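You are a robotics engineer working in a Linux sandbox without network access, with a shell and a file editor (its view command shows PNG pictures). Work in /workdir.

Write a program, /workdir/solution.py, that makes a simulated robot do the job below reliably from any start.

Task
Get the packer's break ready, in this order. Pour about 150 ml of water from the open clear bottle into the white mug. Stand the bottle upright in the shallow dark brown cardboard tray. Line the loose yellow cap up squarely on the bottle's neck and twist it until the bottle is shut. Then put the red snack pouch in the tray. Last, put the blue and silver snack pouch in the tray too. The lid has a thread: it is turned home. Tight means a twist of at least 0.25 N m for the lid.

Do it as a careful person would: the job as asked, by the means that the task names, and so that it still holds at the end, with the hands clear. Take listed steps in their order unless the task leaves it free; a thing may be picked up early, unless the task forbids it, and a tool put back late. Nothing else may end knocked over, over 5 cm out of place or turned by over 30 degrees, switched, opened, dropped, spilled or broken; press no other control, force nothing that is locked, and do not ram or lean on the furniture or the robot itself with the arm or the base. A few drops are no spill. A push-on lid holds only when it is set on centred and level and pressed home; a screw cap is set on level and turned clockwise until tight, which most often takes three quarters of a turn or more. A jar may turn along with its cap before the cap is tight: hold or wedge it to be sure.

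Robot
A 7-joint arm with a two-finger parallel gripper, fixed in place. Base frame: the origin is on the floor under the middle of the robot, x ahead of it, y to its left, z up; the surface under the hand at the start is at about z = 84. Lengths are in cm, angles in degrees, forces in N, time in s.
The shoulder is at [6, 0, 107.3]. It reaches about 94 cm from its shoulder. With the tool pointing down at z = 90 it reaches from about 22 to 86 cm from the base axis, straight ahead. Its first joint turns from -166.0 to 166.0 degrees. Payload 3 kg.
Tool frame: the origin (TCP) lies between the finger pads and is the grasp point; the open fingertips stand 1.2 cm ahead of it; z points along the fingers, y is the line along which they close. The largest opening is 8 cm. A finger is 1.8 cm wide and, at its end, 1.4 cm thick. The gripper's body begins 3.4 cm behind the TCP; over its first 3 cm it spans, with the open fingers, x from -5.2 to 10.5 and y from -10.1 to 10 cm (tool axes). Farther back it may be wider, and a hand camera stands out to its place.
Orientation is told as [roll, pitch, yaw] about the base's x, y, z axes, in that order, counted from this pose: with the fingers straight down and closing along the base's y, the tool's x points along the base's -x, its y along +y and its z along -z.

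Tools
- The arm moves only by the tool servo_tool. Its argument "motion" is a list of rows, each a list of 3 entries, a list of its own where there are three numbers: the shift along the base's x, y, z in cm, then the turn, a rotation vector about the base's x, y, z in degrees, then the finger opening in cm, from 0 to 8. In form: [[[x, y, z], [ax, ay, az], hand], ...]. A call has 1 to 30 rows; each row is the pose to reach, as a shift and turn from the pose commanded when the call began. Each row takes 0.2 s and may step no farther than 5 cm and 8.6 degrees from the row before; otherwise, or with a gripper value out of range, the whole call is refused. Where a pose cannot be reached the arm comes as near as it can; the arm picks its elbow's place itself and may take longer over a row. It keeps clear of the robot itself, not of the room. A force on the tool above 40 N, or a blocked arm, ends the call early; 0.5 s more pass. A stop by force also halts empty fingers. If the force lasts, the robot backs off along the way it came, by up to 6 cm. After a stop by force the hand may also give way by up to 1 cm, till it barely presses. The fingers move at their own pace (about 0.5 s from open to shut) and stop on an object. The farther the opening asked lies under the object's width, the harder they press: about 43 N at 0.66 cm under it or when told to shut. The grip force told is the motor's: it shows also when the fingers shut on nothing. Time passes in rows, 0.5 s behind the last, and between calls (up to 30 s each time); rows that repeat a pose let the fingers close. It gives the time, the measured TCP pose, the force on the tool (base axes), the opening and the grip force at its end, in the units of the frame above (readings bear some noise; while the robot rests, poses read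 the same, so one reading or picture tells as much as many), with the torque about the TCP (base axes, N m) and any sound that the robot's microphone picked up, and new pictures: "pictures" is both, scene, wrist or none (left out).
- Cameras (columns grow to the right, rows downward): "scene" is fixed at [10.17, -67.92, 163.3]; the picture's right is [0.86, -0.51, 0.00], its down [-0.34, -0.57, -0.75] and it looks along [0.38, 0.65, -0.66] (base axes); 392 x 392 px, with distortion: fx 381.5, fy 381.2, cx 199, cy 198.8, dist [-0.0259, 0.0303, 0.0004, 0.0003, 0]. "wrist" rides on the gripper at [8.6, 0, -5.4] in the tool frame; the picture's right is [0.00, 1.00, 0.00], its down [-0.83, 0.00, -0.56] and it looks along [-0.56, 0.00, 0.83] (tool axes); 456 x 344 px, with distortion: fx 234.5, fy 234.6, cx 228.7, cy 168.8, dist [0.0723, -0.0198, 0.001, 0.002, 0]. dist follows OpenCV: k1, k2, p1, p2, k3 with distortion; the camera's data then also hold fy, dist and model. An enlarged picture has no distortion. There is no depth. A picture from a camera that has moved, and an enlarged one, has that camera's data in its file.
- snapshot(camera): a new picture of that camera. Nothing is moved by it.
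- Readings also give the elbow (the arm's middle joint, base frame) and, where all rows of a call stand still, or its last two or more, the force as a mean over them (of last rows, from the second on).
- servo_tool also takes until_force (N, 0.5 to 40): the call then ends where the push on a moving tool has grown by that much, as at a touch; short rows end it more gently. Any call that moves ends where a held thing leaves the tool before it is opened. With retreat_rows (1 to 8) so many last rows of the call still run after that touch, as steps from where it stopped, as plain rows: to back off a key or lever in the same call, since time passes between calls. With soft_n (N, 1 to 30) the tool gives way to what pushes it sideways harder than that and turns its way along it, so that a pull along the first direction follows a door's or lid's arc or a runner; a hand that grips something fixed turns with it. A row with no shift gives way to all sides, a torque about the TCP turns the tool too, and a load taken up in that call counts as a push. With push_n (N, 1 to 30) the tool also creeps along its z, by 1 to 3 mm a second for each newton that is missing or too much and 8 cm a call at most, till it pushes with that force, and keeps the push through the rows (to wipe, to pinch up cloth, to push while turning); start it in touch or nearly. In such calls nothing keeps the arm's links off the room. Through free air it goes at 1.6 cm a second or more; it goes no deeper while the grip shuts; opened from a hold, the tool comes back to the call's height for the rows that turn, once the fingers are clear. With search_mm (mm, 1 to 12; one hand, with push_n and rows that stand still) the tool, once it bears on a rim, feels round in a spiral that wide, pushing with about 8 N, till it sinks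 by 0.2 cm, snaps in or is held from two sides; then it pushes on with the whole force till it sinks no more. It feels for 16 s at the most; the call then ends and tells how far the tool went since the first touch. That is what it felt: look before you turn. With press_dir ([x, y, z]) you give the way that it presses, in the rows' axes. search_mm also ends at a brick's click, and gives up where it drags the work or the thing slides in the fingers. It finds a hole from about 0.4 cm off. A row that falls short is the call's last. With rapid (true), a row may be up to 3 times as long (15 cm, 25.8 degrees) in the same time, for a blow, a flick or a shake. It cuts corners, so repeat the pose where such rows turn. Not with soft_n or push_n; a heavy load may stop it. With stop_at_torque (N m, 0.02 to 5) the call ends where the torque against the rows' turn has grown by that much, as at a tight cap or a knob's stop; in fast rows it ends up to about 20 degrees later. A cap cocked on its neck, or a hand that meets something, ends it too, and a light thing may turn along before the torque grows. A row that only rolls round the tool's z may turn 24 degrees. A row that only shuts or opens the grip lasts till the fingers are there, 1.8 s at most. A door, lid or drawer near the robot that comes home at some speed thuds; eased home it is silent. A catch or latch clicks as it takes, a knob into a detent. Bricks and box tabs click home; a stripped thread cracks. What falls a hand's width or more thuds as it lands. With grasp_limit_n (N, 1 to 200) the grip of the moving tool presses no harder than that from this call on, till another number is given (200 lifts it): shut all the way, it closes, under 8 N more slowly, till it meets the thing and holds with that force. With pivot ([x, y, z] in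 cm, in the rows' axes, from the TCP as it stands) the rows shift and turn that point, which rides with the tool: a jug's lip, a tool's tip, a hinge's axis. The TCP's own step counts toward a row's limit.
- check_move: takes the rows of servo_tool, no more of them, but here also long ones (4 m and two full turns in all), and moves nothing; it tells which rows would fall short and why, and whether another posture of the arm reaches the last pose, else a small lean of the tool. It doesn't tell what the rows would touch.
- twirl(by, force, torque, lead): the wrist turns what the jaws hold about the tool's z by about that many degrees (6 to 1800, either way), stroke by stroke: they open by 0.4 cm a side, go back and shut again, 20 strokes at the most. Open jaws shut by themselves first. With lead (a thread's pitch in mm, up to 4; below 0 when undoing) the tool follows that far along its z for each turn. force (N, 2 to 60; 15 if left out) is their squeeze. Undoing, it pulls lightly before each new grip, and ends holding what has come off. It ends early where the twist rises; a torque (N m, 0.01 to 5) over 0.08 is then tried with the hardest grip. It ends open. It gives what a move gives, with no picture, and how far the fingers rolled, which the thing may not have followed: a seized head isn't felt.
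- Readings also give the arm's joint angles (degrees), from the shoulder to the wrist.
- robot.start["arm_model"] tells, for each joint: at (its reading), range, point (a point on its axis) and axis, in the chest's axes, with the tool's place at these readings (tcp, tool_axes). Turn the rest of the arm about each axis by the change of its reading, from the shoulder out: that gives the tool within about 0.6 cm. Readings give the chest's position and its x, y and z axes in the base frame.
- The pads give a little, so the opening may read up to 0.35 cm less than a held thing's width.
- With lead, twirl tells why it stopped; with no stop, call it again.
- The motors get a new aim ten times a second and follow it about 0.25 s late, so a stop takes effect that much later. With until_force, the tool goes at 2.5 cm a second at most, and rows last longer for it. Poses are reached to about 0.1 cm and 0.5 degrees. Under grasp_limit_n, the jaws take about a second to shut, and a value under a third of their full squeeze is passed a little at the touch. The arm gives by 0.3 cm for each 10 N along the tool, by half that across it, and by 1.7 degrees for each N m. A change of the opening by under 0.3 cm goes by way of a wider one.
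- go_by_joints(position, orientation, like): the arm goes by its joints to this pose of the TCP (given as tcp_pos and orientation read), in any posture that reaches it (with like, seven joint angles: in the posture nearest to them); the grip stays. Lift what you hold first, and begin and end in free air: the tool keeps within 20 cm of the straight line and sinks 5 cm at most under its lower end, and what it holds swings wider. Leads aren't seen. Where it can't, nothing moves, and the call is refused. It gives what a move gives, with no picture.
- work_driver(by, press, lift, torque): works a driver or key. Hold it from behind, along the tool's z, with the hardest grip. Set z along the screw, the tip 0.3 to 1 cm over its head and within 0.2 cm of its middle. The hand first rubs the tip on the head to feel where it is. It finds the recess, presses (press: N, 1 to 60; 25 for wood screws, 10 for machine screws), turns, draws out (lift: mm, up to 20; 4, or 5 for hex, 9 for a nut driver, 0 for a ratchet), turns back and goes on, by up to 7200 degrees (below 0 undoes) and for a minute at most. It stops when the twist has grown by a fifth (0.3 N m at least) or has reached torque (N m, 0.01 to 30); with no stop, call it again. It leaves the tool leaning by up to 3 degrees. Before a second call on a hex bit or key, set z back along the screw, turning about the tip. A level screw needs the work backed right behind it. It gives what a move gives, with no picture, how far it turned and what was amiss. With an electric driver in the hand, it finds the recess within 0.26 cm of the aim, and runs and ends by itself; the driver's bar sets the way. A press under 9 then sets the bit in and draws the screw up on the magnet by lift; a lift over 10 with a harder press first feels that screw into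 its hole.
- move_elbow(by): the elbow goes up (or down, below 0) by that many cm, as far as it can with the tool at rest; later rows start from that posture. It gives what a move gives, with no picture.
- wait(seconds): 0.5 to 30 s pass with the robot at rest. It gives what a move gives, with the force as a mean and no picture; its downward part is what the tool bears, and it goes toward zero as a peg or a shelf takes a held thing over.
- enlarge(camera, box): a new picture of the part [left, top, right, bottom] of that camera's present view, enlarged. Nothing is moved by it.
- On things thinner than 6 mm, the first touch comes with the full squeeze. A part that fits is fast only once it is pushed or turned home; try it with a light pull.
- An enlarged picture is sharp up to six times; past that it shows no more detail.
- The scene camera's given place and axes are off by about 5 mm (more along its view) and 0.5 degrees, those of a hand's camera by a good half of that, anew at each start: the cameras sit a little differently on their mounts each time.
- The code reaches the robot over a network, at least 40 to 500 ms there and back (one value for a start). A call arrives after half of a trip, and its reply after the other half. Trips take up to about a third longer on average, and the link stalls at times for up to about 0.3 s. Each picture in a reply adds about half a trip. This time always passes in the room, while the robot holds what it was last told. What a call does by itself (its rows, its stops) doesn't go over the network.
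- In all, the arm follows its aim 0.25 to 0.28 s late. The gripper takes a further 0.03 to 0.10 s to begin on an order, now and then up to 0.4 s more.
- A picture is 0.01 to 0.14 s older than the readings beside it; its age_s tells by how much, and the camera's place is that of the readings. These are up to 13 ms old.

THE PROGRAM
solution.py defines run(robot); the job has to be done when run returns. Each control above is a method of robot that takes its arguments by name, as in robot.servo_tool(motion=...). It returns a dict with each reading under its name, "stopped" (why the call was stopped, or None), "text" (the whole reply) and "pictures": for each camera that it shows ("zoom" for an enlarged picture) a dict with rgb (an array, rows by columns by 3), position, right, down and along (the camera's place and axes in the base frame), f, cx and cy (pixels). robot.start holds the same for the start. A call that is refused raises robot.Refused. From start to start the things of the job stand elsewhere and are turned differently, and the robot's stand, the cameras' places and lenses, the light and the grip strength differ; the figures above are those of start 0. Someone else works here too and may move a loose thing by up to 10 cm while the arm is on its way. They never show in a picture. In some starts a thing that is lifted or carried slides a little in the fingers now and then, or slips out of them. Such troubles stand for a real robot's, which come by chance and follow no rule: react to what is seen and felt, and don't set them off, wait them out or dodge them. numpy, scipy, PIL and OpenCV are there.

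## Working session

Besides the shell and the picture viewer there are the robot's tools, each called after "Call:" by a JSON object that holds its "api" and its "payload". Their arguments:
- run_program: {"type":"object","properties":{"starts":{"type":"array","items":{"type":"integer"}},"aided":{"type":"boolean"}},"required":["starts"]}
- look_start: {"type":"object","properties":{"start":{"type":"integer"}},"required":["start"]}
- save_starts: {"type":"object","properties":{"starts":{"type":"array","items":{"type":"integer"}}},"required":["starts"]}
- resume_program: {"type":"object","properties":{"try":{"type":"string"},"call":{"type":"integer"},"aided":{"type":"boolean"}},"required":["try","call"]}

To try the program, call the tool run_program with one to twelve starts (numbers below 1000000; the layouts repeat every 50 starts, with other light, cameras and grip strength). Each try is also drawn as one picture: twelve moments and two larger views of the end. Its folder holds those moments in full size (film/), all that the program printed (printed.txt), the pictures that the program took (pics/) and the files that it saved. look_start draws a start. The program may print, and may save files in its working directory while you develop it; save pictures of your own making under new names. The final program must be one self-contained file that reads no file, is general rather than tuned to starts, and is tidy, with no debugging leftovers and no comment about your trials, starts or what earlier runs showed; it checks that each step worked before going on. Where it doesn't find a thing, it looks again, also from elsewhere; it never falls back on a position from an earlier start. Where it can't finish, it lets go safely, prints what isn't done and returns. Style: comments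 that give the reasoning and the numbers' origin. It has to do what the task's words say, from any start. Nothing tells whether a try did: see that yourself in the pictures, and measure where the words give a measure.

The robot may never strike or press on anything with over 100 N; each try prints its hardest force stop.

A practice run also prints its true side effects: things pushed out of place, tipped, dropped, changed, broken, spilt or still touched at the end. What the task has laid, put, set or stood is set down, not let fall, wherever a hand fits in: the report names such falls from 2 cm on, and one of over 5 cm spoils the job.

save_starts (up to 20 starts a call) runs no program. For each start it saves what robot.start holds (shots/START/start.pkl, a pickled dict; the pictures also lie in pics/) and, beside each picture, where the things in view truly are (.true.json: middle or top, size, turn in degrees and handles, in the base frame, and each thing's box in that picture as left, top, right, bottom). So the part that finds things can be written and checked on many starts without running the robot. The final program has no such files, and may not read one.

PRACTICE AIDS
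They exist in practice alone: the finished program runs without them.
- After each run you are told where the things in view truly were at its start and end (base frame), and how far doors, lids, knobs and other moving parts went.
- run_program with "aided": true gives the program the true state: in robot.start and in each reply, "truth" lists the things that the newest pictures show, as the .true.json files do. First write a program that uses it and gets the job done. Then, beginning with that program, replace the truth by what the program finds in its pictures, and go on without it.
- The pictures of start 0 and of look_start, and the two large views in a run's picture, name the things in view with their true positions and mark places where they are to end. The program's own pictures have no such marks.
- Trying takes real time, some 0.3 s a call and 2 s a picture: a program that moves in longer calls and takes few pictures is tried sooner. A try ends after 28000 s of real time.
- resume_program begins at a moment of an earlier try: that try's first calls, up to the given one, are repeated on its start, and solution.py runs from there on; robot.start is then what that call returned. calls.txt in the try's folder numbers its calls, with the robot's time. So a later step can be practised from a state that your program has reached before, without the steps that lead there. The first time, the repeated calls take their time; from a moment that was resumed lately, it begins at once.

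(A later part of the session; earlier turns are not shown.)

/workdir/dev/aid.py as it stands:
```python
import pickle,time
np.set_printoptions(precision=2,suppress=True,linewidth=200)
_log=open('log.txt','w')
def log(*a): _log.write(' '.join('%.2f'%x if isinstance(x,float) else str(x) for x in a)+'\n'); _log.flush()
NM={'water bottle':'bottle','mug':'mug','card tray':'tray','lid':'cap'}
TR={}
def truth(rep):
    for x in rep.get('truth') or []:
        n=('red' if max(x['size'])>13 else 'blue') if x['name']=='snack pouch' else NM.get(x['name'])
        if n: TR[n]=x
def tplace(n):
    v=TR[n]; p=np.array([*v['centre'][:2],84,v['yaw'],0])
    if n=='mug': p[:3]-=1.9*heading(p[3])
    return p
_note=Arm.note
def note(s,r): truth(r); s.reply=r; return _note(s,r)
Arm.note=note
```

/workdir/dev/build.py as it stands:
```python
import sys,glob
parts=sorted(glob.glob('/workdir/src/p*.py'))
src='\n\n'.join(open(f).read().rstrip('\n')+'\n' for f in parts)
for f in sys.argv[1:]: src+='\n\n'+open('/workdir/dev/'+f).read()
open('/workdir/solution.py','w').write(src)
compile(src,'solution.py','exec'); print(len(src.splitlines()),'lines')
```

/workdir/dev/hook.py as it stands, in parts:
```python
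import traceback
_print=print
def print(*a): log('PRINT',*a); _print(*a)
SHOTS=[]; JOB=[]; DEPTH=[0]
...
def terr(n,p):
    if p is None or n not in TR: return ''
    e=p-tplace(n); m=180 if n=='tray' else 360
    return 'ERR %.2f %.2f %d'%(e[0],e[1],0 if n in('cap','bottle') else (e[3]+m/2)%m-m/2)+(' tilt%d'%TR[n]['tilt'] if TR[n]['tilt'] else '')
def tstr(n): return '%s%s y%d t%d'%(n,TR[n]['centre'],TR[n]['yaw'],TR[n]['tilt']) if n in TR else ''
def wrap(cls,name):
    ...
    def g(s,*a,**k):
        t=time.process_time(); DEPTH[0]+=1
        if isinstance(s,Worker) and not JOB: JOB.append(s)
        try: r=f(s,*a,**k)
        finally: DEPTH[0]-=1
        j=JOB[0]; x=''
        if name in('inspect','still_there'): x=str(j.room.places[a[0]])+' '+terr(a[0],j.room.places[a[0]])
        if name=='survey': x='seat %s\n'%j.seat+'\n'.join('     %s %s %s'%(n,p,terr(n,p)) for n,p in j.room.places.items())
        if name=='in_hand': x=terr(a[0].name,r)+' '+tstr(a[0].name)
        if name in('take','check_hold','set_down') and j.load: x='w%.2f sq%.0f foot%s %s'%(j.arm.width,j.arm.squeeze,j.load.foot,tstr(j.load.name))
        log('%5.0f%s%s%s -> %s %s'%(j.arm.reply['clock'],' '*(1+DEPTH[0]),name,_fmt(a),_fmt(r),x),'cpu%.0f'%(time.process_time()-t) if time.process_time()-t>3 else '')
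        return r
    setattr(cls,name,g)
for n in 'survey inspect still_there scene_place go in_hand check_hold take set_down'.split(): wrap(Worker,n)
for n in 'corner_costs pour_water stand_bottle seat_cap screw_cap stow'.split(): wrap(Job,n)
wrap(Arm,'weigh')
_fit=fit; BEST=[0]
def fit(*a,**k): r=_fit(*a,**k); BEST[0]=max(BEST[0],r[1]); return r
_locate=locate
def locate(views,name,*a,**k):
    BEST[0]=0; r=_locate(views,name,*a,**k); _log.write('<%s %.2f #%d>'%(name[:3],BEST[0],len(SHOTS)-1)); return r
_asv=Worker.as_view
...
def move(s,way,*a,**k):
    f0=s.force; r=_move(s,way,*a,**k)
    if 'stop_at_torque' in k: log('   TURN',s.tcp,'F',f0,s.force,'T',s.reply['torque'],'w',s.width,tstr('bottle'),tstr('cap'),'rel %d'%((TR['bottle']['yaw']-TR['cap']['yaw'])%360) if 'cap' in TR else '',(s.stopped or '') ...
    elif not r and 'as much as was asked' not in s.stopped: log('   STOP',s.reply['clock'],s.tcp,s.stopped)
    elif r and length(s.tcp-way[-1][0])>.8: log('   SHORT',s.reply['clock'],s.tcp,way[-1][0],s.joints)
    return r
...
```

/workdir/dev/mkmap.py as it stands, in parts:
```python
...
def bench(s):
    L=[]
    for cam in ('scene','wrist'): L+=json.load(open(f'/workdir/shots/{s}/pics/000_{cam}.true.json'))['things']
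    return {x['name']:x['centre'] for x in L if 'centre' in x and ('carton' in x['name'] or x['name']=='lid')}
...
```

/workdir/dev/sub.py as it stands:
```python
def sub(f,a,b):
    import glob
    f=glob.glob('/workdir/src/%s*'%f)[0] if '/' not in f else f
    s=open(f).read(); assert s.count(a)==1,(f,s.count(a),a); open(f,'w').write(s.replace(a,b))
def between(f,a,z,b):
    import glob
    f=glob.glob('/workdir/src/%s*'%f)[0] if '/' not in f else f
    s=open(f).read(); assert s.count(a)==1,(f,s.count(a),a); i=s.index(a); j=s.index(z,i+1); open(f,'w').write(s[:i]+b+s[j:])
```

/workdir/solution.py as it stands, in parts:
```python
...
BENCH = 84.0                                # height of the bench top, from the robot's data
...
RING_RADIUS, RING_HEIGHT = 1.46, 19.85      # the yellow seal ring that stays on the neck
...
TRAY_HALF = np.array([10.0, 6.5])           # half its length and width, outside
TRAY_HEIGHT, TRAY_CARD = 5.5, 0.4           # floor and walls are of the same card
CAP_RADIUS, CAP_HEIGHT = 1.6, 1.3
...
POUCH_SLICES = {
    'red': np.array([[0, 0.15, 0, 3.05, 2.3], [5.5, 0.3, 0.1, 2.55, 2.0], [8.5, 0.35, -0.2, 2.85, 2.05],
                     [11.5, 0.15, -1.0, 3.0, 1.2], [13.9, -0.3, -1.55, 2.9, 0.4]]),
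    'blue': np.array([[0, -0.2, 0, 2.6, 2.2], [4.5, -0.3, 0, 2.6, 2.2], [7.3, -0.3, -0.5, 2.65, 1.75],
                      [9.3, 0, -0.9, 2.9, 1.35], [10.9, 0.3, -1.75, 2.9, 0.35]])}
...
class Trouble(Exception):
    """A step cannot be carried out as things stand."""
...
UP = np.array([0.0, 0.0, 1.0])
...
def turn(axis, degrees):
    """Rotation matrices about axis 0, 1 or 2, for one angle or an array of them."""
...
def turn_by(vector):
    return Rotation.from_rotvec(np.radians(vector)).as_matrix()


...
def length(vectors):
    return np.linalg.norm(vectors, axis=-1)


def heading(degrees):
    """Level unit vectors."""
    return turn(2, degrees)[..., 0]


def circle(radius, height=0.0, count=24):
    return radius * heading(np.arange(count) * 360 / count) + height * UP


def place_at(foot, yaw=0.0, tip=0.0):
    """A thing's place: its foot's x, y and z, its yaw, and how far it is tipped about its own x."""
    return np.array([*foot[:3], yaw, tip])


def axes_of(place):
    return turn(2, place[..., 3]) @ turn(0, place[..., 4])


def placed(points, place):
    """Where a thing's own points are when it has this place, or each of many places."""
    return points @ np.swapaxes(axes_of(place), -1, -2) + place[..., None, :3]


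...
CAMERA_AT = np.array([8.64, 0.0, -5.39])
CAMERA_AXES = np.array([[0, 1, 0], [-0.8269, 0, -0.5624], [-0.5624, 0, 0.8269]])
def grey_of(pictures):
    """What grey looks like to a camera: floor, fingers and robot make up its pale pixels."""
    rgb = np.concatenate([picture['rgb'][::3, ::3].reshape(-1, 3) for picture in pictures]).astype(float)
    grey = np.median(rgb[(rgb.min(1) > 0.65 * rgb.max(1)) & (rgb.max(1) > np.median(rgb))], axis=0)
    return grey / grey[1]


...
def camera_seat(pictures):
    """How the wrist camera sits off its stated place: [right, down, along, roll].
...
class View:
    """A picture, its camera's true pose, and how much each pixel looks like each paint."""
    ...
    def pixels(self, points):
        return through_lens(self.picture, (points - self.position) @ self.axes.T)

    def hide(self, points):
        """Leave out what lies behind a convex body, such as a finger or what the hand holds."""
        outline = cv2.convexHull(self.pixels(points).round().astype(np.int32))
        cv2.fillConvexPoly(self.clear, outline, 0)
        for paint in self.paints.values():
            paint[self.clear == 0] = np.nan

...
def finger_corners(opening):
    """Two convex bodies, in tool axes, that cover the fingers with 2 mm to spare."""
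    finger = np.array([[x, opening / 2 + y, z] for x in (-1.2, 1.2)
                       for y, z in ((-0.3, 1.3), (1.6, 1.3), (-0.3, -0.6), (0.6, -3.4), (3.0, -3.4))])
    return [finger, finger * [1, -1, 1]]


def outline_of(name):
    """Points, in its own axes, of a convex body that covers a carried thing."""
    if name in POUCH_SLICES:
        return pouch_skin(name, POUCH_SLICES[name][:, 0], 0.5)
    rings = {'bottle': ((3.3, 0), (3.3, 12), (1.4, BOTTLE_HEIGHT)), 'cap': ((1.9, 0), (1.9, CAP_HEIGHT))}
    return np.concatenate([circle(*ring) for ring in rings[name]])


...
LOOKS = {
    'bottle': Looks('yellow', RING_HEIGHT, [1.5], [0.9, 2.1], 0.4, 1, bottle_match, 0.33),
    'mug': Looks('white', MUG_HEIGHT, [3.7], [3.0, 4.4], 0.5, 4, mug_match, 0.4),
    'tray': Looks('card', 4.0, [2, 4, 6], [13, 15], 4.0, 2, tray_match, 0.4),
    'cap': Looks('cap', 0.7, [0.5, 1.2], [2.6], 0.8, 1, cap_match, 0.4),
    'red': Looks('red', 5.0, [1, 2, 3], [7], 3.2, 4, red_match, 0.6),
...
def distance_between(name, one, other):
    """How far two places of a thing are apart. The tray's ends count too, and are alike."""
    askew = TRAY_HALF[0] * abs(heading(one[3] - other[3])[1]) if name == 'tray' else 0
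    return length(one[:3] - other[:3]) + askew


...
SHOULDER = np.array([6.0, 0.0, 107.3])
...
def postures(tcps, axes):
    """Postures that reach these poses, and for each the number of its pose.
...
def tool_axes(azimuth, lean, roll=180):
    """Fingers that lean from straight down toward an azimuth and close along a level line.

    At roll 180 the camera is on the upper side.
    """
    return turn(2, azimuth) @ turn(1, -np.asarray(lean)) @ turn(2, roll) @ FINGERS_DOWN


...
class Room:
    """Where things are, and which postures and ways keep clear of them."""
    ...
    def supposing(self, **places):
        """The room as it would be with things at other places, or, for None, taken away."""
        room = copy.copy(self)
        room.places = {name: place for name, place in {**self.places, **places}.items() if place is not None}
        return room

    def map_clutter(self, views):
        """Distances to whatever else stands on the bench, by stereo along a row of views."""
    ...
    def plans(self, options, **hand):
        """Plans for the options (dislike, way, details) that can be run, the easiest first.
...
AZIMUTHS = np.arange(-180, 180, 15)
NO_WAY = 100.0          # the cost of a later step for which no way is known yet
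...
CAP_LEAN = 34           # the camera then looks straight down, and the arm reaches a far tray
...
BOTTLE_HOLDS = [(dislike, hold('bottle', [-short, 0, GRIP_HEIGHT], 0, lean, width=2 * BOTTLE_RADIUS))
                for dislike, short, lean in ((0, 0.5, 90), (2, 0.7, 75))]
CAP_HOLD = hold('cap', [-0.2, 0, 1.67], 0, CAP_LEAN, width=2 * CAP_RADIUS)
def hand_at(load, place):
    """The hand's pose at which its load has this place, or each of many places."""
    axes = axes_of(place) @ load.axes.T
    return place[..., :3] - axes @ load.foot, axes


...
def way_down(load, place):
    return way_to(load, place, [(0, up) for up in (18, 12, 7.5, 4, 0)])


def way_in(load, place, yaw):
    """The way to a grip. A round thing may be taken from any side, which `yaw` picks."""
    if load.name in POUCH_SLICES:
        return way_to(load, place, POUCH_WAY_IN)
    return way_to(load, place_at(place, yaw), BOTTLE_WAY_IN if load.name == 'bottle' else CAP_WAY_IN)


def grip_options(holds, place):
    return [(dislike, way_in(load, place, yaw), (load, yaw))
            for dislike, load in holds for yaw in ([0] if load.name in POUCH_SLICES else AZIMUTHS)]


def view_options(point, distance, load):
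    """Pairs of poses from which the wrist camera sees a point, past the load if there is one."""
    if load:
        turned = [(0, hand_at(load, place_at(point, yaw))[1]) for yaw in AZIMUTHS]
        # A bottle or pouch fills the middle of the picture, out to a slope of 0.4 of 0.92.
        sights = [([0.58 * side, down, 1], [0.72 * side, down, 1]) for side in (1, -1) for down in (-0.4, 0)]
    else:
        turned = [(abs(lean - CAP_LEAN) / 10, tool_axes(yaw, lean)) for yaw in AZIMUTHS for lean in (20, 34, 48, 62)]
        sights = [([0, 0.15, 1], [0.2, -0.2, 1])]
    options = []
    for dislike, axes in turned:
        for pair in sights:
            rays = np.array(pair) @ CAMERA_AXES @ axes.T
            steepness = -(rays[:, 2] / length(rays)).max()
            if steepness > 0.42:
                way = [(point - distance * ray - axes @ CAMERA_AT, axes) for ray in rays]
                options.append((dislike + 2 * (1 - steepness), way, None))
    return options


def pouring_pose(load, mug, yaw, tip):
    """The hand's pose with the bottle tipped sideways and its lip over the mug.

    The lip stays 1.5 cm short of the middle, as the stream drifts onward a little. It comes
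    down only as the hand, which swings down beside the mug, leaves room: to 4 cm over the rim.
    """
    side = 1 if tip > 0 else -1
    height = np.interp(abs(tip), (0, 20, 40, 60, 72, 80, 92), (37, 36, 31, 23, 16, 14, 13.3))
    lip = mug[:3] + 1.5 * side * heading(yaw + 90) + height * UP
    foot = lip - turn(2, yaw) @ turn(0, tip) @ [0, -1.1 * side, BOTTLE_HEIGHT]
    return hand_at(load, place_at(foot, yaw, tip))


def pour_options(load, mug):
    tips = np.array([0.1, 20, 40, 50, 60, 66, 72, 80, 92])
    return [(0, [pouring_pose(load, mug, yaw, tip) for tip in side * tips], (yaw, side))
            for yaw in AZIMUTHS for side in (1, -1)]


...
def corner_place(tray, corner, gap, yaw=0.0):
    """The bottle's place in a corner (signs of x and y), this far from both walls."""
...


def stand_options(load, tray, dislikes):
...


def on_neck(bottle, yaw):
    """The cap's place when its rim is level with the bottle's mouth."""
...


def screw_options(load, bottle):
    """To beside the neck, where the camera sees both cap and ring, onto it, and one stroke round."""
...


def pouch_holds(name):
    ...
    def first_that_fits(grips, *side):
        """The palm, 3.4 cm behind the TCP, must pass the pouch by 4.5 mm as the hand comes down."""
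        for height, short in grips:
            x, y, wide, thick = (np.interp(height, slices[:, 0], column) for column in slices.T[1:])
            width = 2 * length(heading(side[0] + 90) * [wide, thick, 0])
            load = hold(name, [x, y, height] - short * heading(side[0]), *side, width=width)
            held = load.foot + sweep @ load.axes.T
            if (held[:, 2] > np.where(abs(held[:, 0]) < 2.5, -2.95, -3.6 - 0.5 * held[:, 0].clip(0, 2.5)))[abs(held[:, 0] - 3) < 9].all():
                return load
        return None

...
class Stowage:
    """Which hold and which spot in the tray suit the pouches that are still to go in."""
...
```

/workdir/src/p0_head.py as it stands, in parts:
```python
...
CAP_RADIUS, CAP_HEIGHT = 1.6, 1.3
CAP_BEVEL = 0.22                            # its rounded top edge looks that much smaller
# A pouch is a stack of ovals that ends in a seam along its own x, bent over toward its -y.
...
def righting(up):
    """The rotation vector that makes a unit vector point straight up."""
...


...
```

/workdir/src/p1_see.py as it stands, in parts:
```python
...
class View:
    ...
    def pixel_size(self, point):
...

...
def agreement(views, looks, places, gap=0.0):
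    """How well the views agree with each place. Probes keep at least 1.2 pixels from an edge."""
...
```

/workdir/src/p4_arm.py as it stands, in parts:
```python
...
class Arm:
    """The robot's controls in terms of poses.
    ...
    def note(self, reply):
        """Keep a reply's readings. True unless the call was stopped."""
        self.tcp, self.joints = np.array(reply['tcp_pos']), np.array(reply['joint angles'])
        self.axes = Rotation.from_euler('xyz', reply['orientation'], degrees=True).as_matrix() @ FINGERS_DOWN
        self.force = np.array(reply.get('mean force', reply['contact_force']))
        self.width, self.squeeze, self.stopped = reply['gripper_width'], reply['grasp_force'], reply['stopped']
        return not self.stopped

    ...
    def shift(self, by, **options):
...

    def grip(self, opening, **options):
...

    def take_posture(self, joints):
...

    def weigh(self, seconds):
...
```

```bash
cd /workdir/dev; python3 - <<'EOF'
from sub import *
sub('p0','CAP_BEVEL = 0.22','CAP_BEVEL = 0.27')
between('p3','def view_options','def pouring_pose','''def view_options(point, distance, load):
    """Pairs of poses from which the wrist camera sees a point, past the bottle if that is in the hand."""
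    if load:
        turned = [(0, hand_at(load, place_at(point, yaw))[1]) for yaw in AZIMUTHS]
        # The bottle fills the middle of the picture, out to a slope of 0.4 of 0.92.
        sights = [([0.58 * side, down, 1], [0.72 * side, down, 1]) for side in (1, -1) for down in (0, 0.15)]
    else:
        turned = [(abs(lean - CAP_LEAN) / 10, tool_axes(yaw, lean)) for yaw in AZIMUTHS for lean in (20, 34, 48, 62)]
        sights = [([0, 0.15, 1], [0.2, -0.2, 1])]
    options = []
    for (dislike, axes), pair in product(turned, sights):
        rays = np.array(pair) @ CAMERA_AXES @ axes.T
        way = [(point - distance * ray - axes @ CAMERA_AT, axes) for ray in rays]
        flatness = 1 + (rays[:, 2] / length(rays)).max()
        options.append((dislike + 2 * flatness, way, None))
    return options


''')
sub('p3','''            held = load.foot + sweep @ load.axes.T
            if (held[:, 2] > np.where(abs(held[:, 0]) < 2.5, -2.95, -3.6 - 0.5 * held[:, 0].clip(0, 2.5)))[abs(held[:, 0] - 3) < 9].all():
''','''            across, _, along = (load.foot + sweep @ load.axes.T).T
            hand = np.where(abs(across) < 2.5, -2.95, -3.6 - 0.5 * across.clip(0, 2.5))
            if (along > hand)[(across > -6) & (across < 12)].all():
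''')
EOF
cat > ../src/p5_skills.py <<'EOF'
# ------------------------------------------------------------------ looking, going, taking

TOUCH = 3.0             # a push that stands well clear of the force sensor's noise of 0.5 N
# Bottle and cap get the full squeeze. A pouch weighs 0.6 N and is crushed or shot out by much more.
SQUEEZE = {'bottle': 200, 'cap': 200, 'red': 12, 'blue': 12}


class Worker:
    """What all steps of the job have in common."""

    def __init__(self, robot):
        self.robot, self.arm, self.room = robot, Arm(robot), Room()
        self.load = self.taken_from = None
        self.grey = self.seat = None        # the wrist camera's colour cast and its place on the hand
        self.sightings = {}                 # for each thing the last views that agree on its place

    def as_view(self, picture, load=None):
        """A wrist picture, without the parts that the fingers and a load take up."""
        view = View(picture, self.grey, self.seat)
        axes = np.array([picture['right'], picture['down'], picture['along']]).T @ CAMERA_AXES
        bodies = finger_corners(self.arm.width)
        if load:
            bodies += [load.foot + outline_of(load.name) @ load.axes.T]
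        for body in bodies:
            view.hide(picture['position'] + (body - CAMERA_AT) @ axes.T)
        return view

    def snapshot(self):
        return self.robot.snapshot(camera='wrist')['pictures']['wrist']

    def look(self):
        return self.as_view(self.snapshot(), self.load)

    def sweep(self, radius, lean):
        """Views from along an arc high over the bench.

        The scene camera points into the midst of the work. The arc zigzags so that edges of
        any direction cross some baseline, and it ends short of the mast beside the robot.
        """
        scene = self.robot.start['pictures']['scene']
        aim = scene['position'] + scene['along'] * (BENCH - scene['position'][2]) / scene['along'][2] - SHOULDER
        middle = np.clip(np.degrees(np.arctan2(aim[1], aim[0])), -18, 18)
        self.travel([(np.maximum(self.arm.tcp, [-np.inf, -np.inf, 135]), self.arm.axes)])
        pictures = []
        for k, aside in enumerate(range(-70, 71, 10)):
            tcp = SHOULDER + (radius + 6 * (k % 2)) * heading(middle + aside) + 33 * UP
            axes = turn_by(0.3 * aside * heading(middle + aside)) @ tool_axes(middle + aside, lean)
            joints, _ = postures(tcp[None], axes[None])
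            # Left to itself the arm would wind joint 7 up to its end.
            with suppress(self.robot.Refused):
                self.check(self.arm.take_posture(min(joints, key=lambda q: abs(q[2]) + abs(q[4]) - q[6])))
            self.travel([(tcp, axes)])
            pictures.append(self.snapshot())
        if self.seat is None:
            self.grey, self.seat = grey_of(pictures), camera_seat(pictures)
        return [self.as_view(picture) for picture in pictures]

    def survey(self, names):
        """Find these things anywhere on the bench, and map what else stands there."""
        missing = list(names)
        for radius, lean in ((47, 40), (57, 52), (40, 25)):
            views = self.sweep(radius, lean)
            for name in list(missing):
                place = locate(views, name, place_at([SHOULDER[0] + 25, 0, BENCH]), 100)
                if place is not None:
                    self.note_place(name, place, sorted(views, key=lambda view: view.pixel_size(place[:3]))[1:3])
                    missing.remove(name)
            if not self.room.mapped:
                self.room.map_clutter(views)
            if not missing:
                return
        raise Trouble('nowhere to be seen: ' + ', '.join(missing))

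    def capped(self):
        return 'cap' in self.room.places and self.room.places['cap'][2] > BENCH + RING_HEIGHT

    def note_place(self, name, place, views):
        self.room.places[name], self.sightings[name] = place, views
        if name == 'cap' and self.capped():     # the cap hides the ring, and stands in for it
            self.room.places['bottle'][:2] = place[:2]

    def inspect(self, name):
        """Go and look at a thing from two sides, and from farther off if it has gone. True if it has moved."""
        name = 'cap' if name == 'bottle' and self.capped() else name
        old = self.room.places[name]
        # The tray needs more distance to fit the picture, and a carried bottle to clear the bench.
        nearest = 24 + 6 * (name == 'tray') + 9 * bool(self.load)
        for distance, reach in ((nearest, 13), (nearest + 10, 20), (nearest + 20, 35)):
            options = view_options(old[:3] + LOOKS[name].height * axes_of(old)[:, 2], distance, self.load)
            plan = self.go(self.room.plans(options, load=self.load))
            if plan:
                views = [self.look()]
                self.travel(plan.way[1:], rest=2)
                views.append(self.look())
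                place = locate(views, name, old, reach)
                if place is not None:
                    moved = distance_between(name, place, old) > 1
                    if moved or not self.load:      # a glance past the bottle is only good to 6 mm
                        self.note_place(name, place, views)
                    return moved
        if self.load:
            raise Trouble(f'the {name} is no longer to be seen')
        self.survey([name])
        return True

    def still_there(self, name):
        """Sharpen a thing's place by a picture from where the hand is. False if it is missing there."""
        view, looks, old = self.look(), LOOKS[name], self.room.places[name]
        if np.isfinite(looks.match(view, old[None], looks.gap)).mean() < 0.55:
            return True
        place, score = fit([view], looks, old)
        # One view tells nothing along its own line of sight, and little of a pouch's yaw.
        sight = old[:3] + looks.height * axes_of(old)[:, 2] - view.position
        place[:2] -= sight[:2] * ((place - old)[:3] @ sight) / (sight @ sight)
        if score < looks.enough or distance_between(name, place, old) > 1.5:
            return False
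        views = self.sightings[name][-3:] + [view]
        self.note_place(name, fit(views, looks, old)[0] if name in POUCH_SLICES else place, views)
        return True

    def scene_place(self, name):
        """Where the scene camera shows a thing, or None. It is off by cm, but always by the same."""
        scene, old = self.robot.start['pictures']['scene'], self.room.places[name]
        grey, size = grey_of([scene]), scene['rgb'].shape[0]
        left, top = np.clip(View(scene, grey).pixels(old[:3] + 5 * UP) - 70, 0, size - 140).astype(int).tolist()
        zoom = self.robot.enlarge(camera='scene', box=[left, top, left + 140, top + 140])['pictures']['zoom']
        return locate([View(zoom, grey)], name, old, 15)

    def load_foot(self):
        return self.arm.tcp + self.arm.axes @ self.load.foot

    def check_hold(self, slide):
        """See how far the bottle or cap has slid in the fingers, by up to `slide` either way."""
        places = np.array([place_at(self.load_foot() + share * slide) for share in np.linspace(-1, 1, 121)])
        scores = agreement([self.as_view(self.snapshot())], LOOKS[self.load.name], places)
        if scores.max() > 0.3:
            self.load = self.load._replace(foot=(places[scores.argmax(), :3] - self.arm.tcp) @ self.arm.axes)

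    def check(self, arrived):
        """Raise Trouble if the last move was stopped or has lost the load."""
        reason, load = self.arm.stopped, self.load
        if load and not arrived:
            self.arm.grip(0)
        if load and self.arm.width < 0.6 * load.width:
            self.load = None
            self.room.places[load.name] = place_at([*self.arm.tcp[:2], BENCH])
            raise Trouble(f'the {load.name} is not in the fingers')
        if not arrived:
            raise Trouble(reason)

    def travel(self, way, **options):
        self.check(self.arm.move(way, **options))

    def go(self, plans):
        """Go to the start of the best plan that there is a clear route to. Returns it, or None."""
        for plan in sorted(plans, key=lambda plan: plan.cost + abs(plan.joints - self.arm.joints).max() / 100)[:25]:
            route = self.room.route(self.arm.joints, plan.joints, self.load)
            if route is not None:
                with suppress(self.robot.Refused):
                    for joints in route:
                        self.check(self.arm.take_posture(joints))
                    self.travel(plan.way[:1], rest=1)
                    return plan
        return None

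    def go_over(self, name, options_at):
        """Bring the bottle to the start of a way that ends at a thing which someone may shift meanwhile.

        From there only the scene camera sees the thing, and the arm may be in its way. So what
        it tells is checked by the wrist camera.
        """
        for doubts in range(4):
            moved = self.inspect(name)
            before = self.scene_place(name)
            plan = self.go(self.room.plans(options_at(self.room.places[name]), load=self.load))
            if not plan:
                raise Trouble(f'no clear way to the {name}')
            after = self.scene_place(name)
            if before is None or (doubts and not moved):
                return plan
            if after is not None and distance_between(name, before, after) < 1:
                return plan
        raise Trouble(f'the {name} keeps moving')

    def close_in(self, load, yaw):
        """Follow the way in to a grip, looking on the way. Backs out if the thing is not there."""
        name = load.name
        for stop in range(4):
            way = way_in(load, self.room.places[name], yaw)
            self.travel([way[stop]], step=2.5, rest=2)
            if stop != 1 and not self.still_there(name):
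                self.travel(way[stop::-1])
                return False
        return True

    def take(self, name, holds_at):
        """Pick a thing up by the handiest of some holds."""
        for _ in range(5):
            plan = self.go(self.room.plans(grip_options(holds_at(), self.room.places[name]), ignore=[name]))
            if plan and self.close_in(*plan.details):
                break
            if not self.inspect(name) and not plan:
                raise Trouble(f'no clear way to the {name}')
        else:
            raise Trouble(f'the {name} is never where it was seen')
        load, yaw = plan.details
        tcp, axes = way_in(load, self.room.places[name], yaw)[-1]
        if name == 'cap':                   # it is so low that the fingers must feel for the bench
            self.arm.move([(tcp - 0.9 * UP, axes)], step=0.15, until_force=TOUCH)
            if abs(self.arm.tcp[2] + 0.15 - tcp[2]) > 0.6:
                raise Trouble('the fingers did not meet the bench beside the cap')
            tcp[2] = self.arm.tcp[2] + 0.15
        self.arm.move([(tcp, axes)], until_force=TOUCH)
        if length(self.arm.tcp - tcp) > 0.6:
            raise Trouble(f'the hand met something short of the {name}')
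        self.taken_from = self.room.places.pop(name)
        foot = (self.taken_from[:3] - self.arm.tcp) @ self.arm.axes
        self.load = load._replace(foot=np.array([foot[0], load.foot[1], foot[2]]))     # the fingers centre it
        self.check(self.arm.grip(0, grasp_limit_n=SQUEEZE[name]))
        self.check(self.arm.shift(12 * UP, step=2, rest=2))

    def set_down(self, depth, step):
        """Lower the load until it bears on something, or by `depth`. Returns its foot's height."""
        self.arm.shift(-depth * UP, step=step, until_force=TOUCH)
        self.check(True)
        return self.load_foot()[2]

    def release(self, place, opening=8):
        load, self.load = self.load, None
        self.room.places[load.name] = place
        self.arm.grip(opening)
        return load

    def let_go(self):
        """After a Trouble: come up and away, and put the load back where it stood."""
        arm, load = self.arm, self.load
        if not load:
            arm.grip(8)
        axes = turn_by(righting(arm.axes @ load.axes[:, 2])) @ arm.axes if load else arm.axes
        self.travel([(arm.tcp + np.clip(BENCH + 30 - arm.tcp[2], 2, 18) * UP, axes)], step=2)
        if load:
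            options = [(0, way_down(load, place_at([*self.taken_from[:2], BENCH], yaw)), yaw) for yaw in AZIMUTHS]
            plan = self.go(self.room.plans(options, load=load))
            self.set_down(self.load_foot()[2] - BENCH + 2, step=0.5)
            self.release(place_at([*self.load_foot()[:2], BENCH], plan.details if plan else 0))
            arm.shift(-2 * arm.axes[:, 2])
            arm.shift(16 * UP, step=2)
EOF
cat > ../src/p6_job.py <<'EOF'
# ------------------------------------------------------------------ the job

WATER = 150.0           # ml, from the task
ML_PER_NEWTON = 1000 / 9.81
# Tipped by 78.5 degrees, the bottle keeps 4.1 N of itself and water; each further degree lets 21 ml go.
BRIM_TIP, BRIM_WEIGHT, ML_PER_DEGREE = 78.5, 4.1, 21.0
THREAD = 250            # degrees that the cap runs freely
PITCH = 0.45            # and the cm by which it sinks in a full turn
# The task's 0.25 N m, with a margin for the torque sensor's noise of 0.025 N m: as a mean
# at rest, and as the peak that stops a stroke.
TIGHT_MEAN, TIGHT_PEAK = 0.31, 0.42
STIFFNESS = 25.0        # N per cm by which the arm gives, pressing down


class Job(Worker):
    """The steps of the task. Each may be run again after a Trouble, and then goes on from where things are."""

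    def __init__(self, robot):
        super().__init__(robot)
        self.full_weight = None
        self.turned = 0

    def find_things(self):
        self.survey([name for name in LOOKS if name not in self.room.places])

    def pour_water(self):
        """Pour by weight, in shrinking helpings, since what is too much cannot be taken back."""
        self.take('bottle', lambda: BOTTLE_HOLDS)
        yaw, side = self.go_over('mug', lambda mug: pour_options(self.load, mug)).details
        self.check_hold(3 * UP)
        tip = 0.1

        def tip_to(goal, swing):
            nonlocal tip
            angles, tip = np.linspace(tip, goal, int(abs(goal - tip) / swing) + 2), goal
            self.travel([pouring_pose(self.load, self.room.places['mug'], yaw, side * angle) for angle in angles])

        tip_to(55, 4)
        weight = self.arm.weigh(25)
        self.full_weight = self.full_weight or weight
        brim = BRIM_TIP + (BRIM_WEIGHT - weight) * ML_PER_NEWTON / ML_PER_DEGREE
        tip_to(np.clip(brim, 58, 90), 2)
        for share in (0.55, 0.9, 1, 1, 1, 1, 1, 1):
            missing = WATER - (self.full_weight - weight) * ML_PER_NEWTON
            if missing < 7:                 # as fine as the weighing
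                break
            tip_to(min(tip + share * missing / ML_PER_DEGREE, 100), 0.3)
            self.arm.weigh(6)               # the stream dies down
            weight = self.arm.weigh(8 if share < 0.9 else 20)
        tip_to(0.1, 4)
        if missing >= 7:
            raise Trouble(f'{missing:.0f} ml of the water are still missing')

    def corner_costs(self):
        """For each corner of the tray, how hard a bottle in it makes the rest of the job."""
        room = self.room.supposing(cap=None)
        stowage, costs = Stowage(room, ['red', 'blue']), {}
        for corner in product((1, -1), repeat=2):
            then = room.supposing(bottle=corner_place(room.places['tray'], corner, 0))
            screwing = then.plans(screw_options(CAP_HOLD, then.places['bottle']), ignore=['bottle'])
            costs[corner] = 3 * NO_WAY
            if screwing:
                choices = stowage.choices(then)
                costs[corner] = screwing[0].cost + (choices[0][0] if choices else 2 * NO_WAY) / 3
        return costs

    def spot_in_tray(self, name):
        """[x, y] of a thing in the tray's own axes."""
        tray = self.room.places['tray']
        return ((placed(np.array([[0, 0, 5]]), self.room.places[name])[0] - tray[:3]) @ axes_of(tray))[:2]

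    def confirm_in_tray(self, name):
        self.inspect(name)
        self.inspect('tray')
        if (abs(self.spot_in_tray(name)) > TRAY_HALF).any():
            raise Trouble(f'the {name} is beside the tray')

    def stand_bottle(self):
        """Stand the bottle in a corner of the tray, whose walls will keep it from turning with the cap."""
        if not self.load:
            self.take('bottle', lambda: BOTTLE_HOLDS)
        plan = self.go_over('tray', lambda tray: stand_options(self.load, tray, self.corner_costs()))
        (corner, yaw), tray = plan.details, self.room.places['tray']
        self.travel(plan.way[1:2], rest=2)
        self.check_hold(3 * UP)
        self.travel(way_down(self.load, corner_place(tray, corner, 1.5, yaw))[2:3], step=2)
        if abs(self.set_down(10, step=0.5) - BENCH - TRAY_CARD) > 2.2:
            raise Trouble('the bottle did not come down on the floor of the tray')
        place = corner_place(tray, corner, 0.1)
        self.check(self.arm.shift(0.4 * UP))
        self.check(self.arm.shift((place[:3] - self.load_foot()) * [1, 1, 0], step=0.3))
        self.set_down(1.2, step=0.1)
        self.travel(way_in(self.release(place), place, yaw)[-2::-1], step=2)
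        self.confirm_in_tray('bottle')

    def go_to_neck(self):
        """Bring the hand beside the bottle's neck. Returns the yaw at which a stroke begins, and its length."""
        options = screw_options(self.load or CAP_HOLD, self.room.places['bottle'])
        plan = self.go(self.room.plans(options, ignore=['bottle', 'cap']))
        if not plan:
            raise Trouble("no clear way to the bottle's neck")
        for pose in plan.way[:2]:
            self.travel([pose], step=2, rest=2)
            if not self.still_there('cap' if self.capped() else 'bottle'):
                raise Trouble('the bottle has been moved')
        return plan.details

    def seat_cap(self, yaw):
        """Centred, the cap sinks by 6.5 mm before it meets the thread. 2 mm off, it stays on the rim.

        So it is tried at one spot after another: rubbing it about would drag the bottle along.
        """
        self.check_hold(heading(yaw))
        neck = on_neck(self.room.places['bottle'], yaw)
        tcp, axes = hand_at(self.load, neck)
        rim = neck[2] - 0.1
        for offset in [0, *circle(0.15, count=4), 0, *circle(0.3, count=8)]:
            for _ in range(2):              # the second move takes up what the first has missed
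                self.travel([(tcp + offset + 0.6 * UP, axes)], step=1.5)
            level = self.set_down(2, step=0.1)
            if rim - 1.1 < level < rim - 0.3:
                self.turned = 0
                return
            rim = max(rim, min(level, neck[2] + 0.25))
            self.check(self.arm.shift(0.6 * UP))
        raise Trouble('the cap does not go over the neck')

    def regrip_cap(self, yaw):
        self.travel([hand_at(CAP_HOLD, place_at(self.room.places['cap'], yaw))], step=1.5, rest=2)
        if not self.still_there('cap'):
            raise Trouble('the cap is not on the neck')
        self.travel([hand_at(CAP_HOLD, place_at(self.room.places['cap'], yaw))])
        self.check(self.arm.grip(0, grasp_limit_n=SQUEEZE['cap']))
        if self.arm.width < 1.8 * CAP_RADIUS:
            raise Trouble('the fingers have missed the cap')

    def press(self, force):
        for _ in range(2):
            self.check(self.arm.shift((self.arm.force[2] - force) / STIFFNESS * UP, step=0.2, rest=2))

    def turn_cap(self, pivot, axis, degrees, **options):
        """Turn clockwise about the bottle's axis and sink with the thread. True if the cap is tight."""
        arm = self.arm
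        turns = [(turn_by(-angle * axis), PITCH * angle / 360) for angle in np.linspace(0, degrees, 8)[1:]]
        way = [(pivot + matrix @ (arm.tcp - pivot) - sink * axis, matrix @ arm.axes) for matrix, sink in turns]
        if arm.move(way, stop_at_torque=TIGHT_PEAK - min(arm.twist, 0.1), **options):
            return arm.twist > 0.25 and arm.mean_twist() > TIGHT_MEAN
        self.check('torque' in arm.stopped)
        return True

    def tighten(self, stroke):
        """A stroke with the bottle wedged. True if the cap is tight.

        Flat on the card, the bottle slips at 0.0075 N m for each N of press. Leant by 3 degrees
        it stands on its edge and tries to roll, at right angles to the lean. That is aimed
        into the corner, where it jams and bears twice as much.
        """
        arm, tray, cap = self.arm, self.room.places['tray'], self.room.places['cap'][:3]
        corner = np.sign(self.spot_in_tray('bottle'))
        foot = corner_place(tray, corner, 0)[:3]
        lean = turn(2, tray[3] - 80) @ [*corner, 0] / np.sqrt(2)
        tilt = turn_by(3 * np.cross(UP, lean))
        upright, leant = (foot + (cap[2] - foot[2]) * axis for axis in (UP, tilt @ UP))
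        self.travel([(leant + tilt @ (arm.tcp - cap), tilt @ arm.axes)], step=0.25)
        self.press(min(1.05 * arm.squeeze, 28))     # much more would slide the pads down the cap
        tight = self.turn_cap(leant, tilt @ UP, min(stroke, 70), swing=2.6)
        arm.move([(upright + tilt.T @ (arm.tcp - leant) + arm.force / STIFFNESS, tilt.T @ arm.axes)], step=0.4)
        cap[:2] = upright[:2]
        return tight

    def screw_cap(self):
        """Put the cap on and turn it home, stroke by stroke."""
        if not self.capped():
            self.take('cap', lambda: [(0, CAP_HOLD)])
        yaw, stroke = self.go_to_neck()
        if self.load:
            self.seat_cap(yaw)
            self.room.places['cap'], self.load = place_at(self.load_foot()), None
        else:
            self.travel(way_in(CAP_HOLD, self.room.places['cap'], yaw)[3:4], step=2)
            self.regrip_cap(yaw)
        while self.turned < THREAD:
            degrees, cap = min(stroke, THREAD - self.turned), self.room.places['cap']
            self.press(8)
            if self.turn_cap(cap[:3], UP, degrees):
                raise Trouble('the cap jams on the neck')
            self.turned += degrees
            cap[2] -= PITCH * degrees / 360
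            self.arm.shift(self.arm.force / STIFFNESS)
            self.arm.grip(5)
            self.regrip_cap(yaw)
        for _ in range(3):
            self.press(5)
            tight = self.tighten(stroke)
            self.arm.grip(5)
            if tight:
                break
            self.regrip_cap(yaw)
        else:
            raise Trouble('the cap does not get tight')
        self.let_go()
        self.inspect('cap')
        if not self.capped():
            raise Trouble('the cap is not on the bottle')

    def stow(self, *names):
        """Stand the first of these pouches in the tray, leaving room for the other."""
        name = names[0]
        self.inspect('tray')
        self.inspect(name)
        self.take(name, lambda: [choice[:2] for choice in Stowage(self.room, names).choices(self.room)[:6]])
        options = [(cost, way_down(self.load, slot), slot)
                   for cost, _, slot in Stowage(self.room, names, self.load).choices(self.room)]
        plan = self.go(self.room.plans(options, load=self.load))
        if not plan:
            raise Trouble('no clear way to a free spot in the tray')
        if not self.still_there('tray'):
            raise Trouble('the tray has been moved')
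        self.travel(plan.way[1:3], step=2.5)
        if self.set_down(10, step=0.4) > BENCH + 3.5:
            raise Trouble('the pouch did not come down on the floor of the tray')
        self.release(plan.details)
        self.travel(plan.way[-2::-1], step=2, rest=2)
        self.confirm_in_tray(name)

    def attempt(self, step, things):
        """Run a step. After a Trouble, empty the hand, look at its things anew and try again."""
        for tries_left in range(4, -1, -1):
            try:
                step()
                return True
            except (Trouble, self.robot.Refused) as trouble:
                print('Trouble:', trouble)
            with suppress(Trouble, self.robot.Refused):
                self.let_go()
            try:
                for name in things if tries_left else ():
                    self.inspect(name)
            except (Trouble, self.robot.Refused) as trouble:
                print('Trouble:', trouble)
                break
        return False


def run(robot):
    job = Job(robot)
    steps = [('finding the things', job.find_things, []),
             ('pouring the water', job.pour_water, ['mug', 'bottle']),
             ('standing the bottle in the tray', job.stand_bottle, ['tray', 'bottle']),
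             ('shutting the bottle', job.screw_cap, ['tray', 'cap', 'bottle']),
             ('putting the red pouch in the tray', lambda: job.stow('red', 'blue'), ['bottle']),
             ('putting the blue pouch in the tray', lambda: job.stow('blue'), ['bottle', 'red'])]
    for number, (_, step, things) in enumerate(steps):
        if not job.attempt(step, things):
            print('Not done:', ', '.join(label for label, _, _ in steps[number:]))
            return
    print('The break is ready.')
EOF
python3 - <<'EOF'
from sub import *
sub('p4',"""        self.width, self.squeeze""","""        self.twist = reply['torque'][2]
        self.width, self.squeeze""")
open('../src/p4_arm.py','a').write('''
    def mean_twist(self):
        return np.mean([self.robot.wait(seconds=0.5)['torque'][2] for _ in range(4)])
''')
sub('./hook.py',"        if name=='in_hand': x=terr(a[0].name,r)+' '+tstr(a[0].name)\n","")
sub('./hook.py',"go in_hand check_hold","go let_go check_hold")
sub('./hook.py',"seat_cap screw_cap","seat_cap tighten screw_cap")
sub('./hook.py',"x='w%.2f sq%.0f foot%s %s'%(j.arm.width,j.arm.squeeze,j.load.foot,","x='w%.2f sq%.0f foot%s %s'%(j.arm.width,j.arm.squeeze,j.load_foot(),")
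sub('./hook.py',"wrap(Arm,'weigh')","wrap(Arm,'weigh'); wrap(Arm,'mean_twist')")
sub('./hook.py',"""def fit(*a,**k): r=_fit(*a,**k); BEST[0]=max(BEST[0],r[1]); return r""","""def fit(*a,**k):
    r=_fit(*a,**k); BEST[0]=max(BEST[0],r[1])
    if sys._getframe(1).f_code.co_name=='still_there': _log.write('<%.2f #%d>'%(r[1],len(SHOTS)-1))
    return r""")
sub('./hook.py',"import traceback","import traceback,sys")
sub('./hook.py',"length(s.tcp-way[-1][0])>.8","length(s.tcp-way[-1][0])>1.5")
sub('./hook.py',"s.tcp,'F',f0,s.force,","'F',f0.round(),s.force.round(),")
sub('./hook.py',"(s.stopped or '')[:70]","(s.stopped or '')[:34]")
EOF
cd ..; python3 dev/build.py aid.py hook.py; python3 -m pyflakes solution.py 2>&1 | head; cat dev/pt.py
```

```text
1571 lines
python3.13: No module named pyflakes
import sys,time,pickle
exec(''.join(open('/workdir/src/'+f).read() for f in ('p0_head.py','p1_see.py','p2_plan.py','p3_ways.py')))
np.set_printoptions(precision=1,suppress=True,linewidth=170)
L=pickle.load(open('/workdir/dev/lay.pkl','rb')); BM=np.load('/workdir/dev/benchmap.npy')
def room_of(s):
    r=Room(); r.places={k:np.r_[v,0] for k,v in L[s].items()}; c=r.places['cap']
    P=BM@turn(2,c[3]+90).T; I=np.round(P[:,:2]+c[:2]-MAP_CORNER[:2]).astype(int); ok=((I>=0)&(I<MAP_SIZE[:2])).all(1)
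    H=np.zeros(MAP_SIZE[:2]); np.maximum.at(H,tuple(I[ok].T),P[ok,2]); H=ndimage.median_filter(H,3)
    r.clutter=ndimage.distance_transform_edt(~(np.arange(MAP_SIZE[2])<H[...,None]))-.5
    return r
def f(P): return '%5.1f'%P[0].cost if P else ' NONE'


def hd(h): z=h.axes[2]; return '%d/%d'%(round(np.degrees(np.arctan2(-h.axes[1,0],h.axes[1,1]))),round(np.degrees(np.arccos(-z[2]))))
if __name__=='__main__':
  for s in map(int,sys.argv[1:]) if sys.argv[1:] else range(40):
    r=room_of(s); P=r.places; o=[]; t0=time.time(); BH=BOTTLE_HOLDS[0][1]; r=r.supposing(bottle=None)
    S=Stowage(r.supposing(cap=None),['red','blue']); o.append('%d,%d %.0fs'%(len(S.tables[0]),len(S.tables[1]),time.time()-t0))
    for c in [(1,1),(1,-1),(-1,1),(-1,-1)]:
        A=r.plans(stand_options(BH,P['tray'],{c:0}),load=BH)
        r2=r.supposing(bottle=corner_place(P['tray'],c,0),cap=None)
        B=r2.plans(screw_options(CAP_HOLD,r2.places['bottle']),load=CAP_HOLD,ignore=['bottle'],opening=4)
        t='[%4.1f'%(A[0].cost+B[0].cost) if A and B else '[--'
        if A and B:
            C=S.choices(r2)
            t+=' %4.1f %s %s'%(C[0][0],hd(C[0][1]),((C[0][2][:3]-P['tray'][:3])@turn(2,P['tray'][3]))[:2].round().astype(int)*c) if C else ' NO'
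        o.append(t+']')
    print('%2d'%s,' '.join(o),'%.0fs'%(time.time()-t0),flush=True)
```

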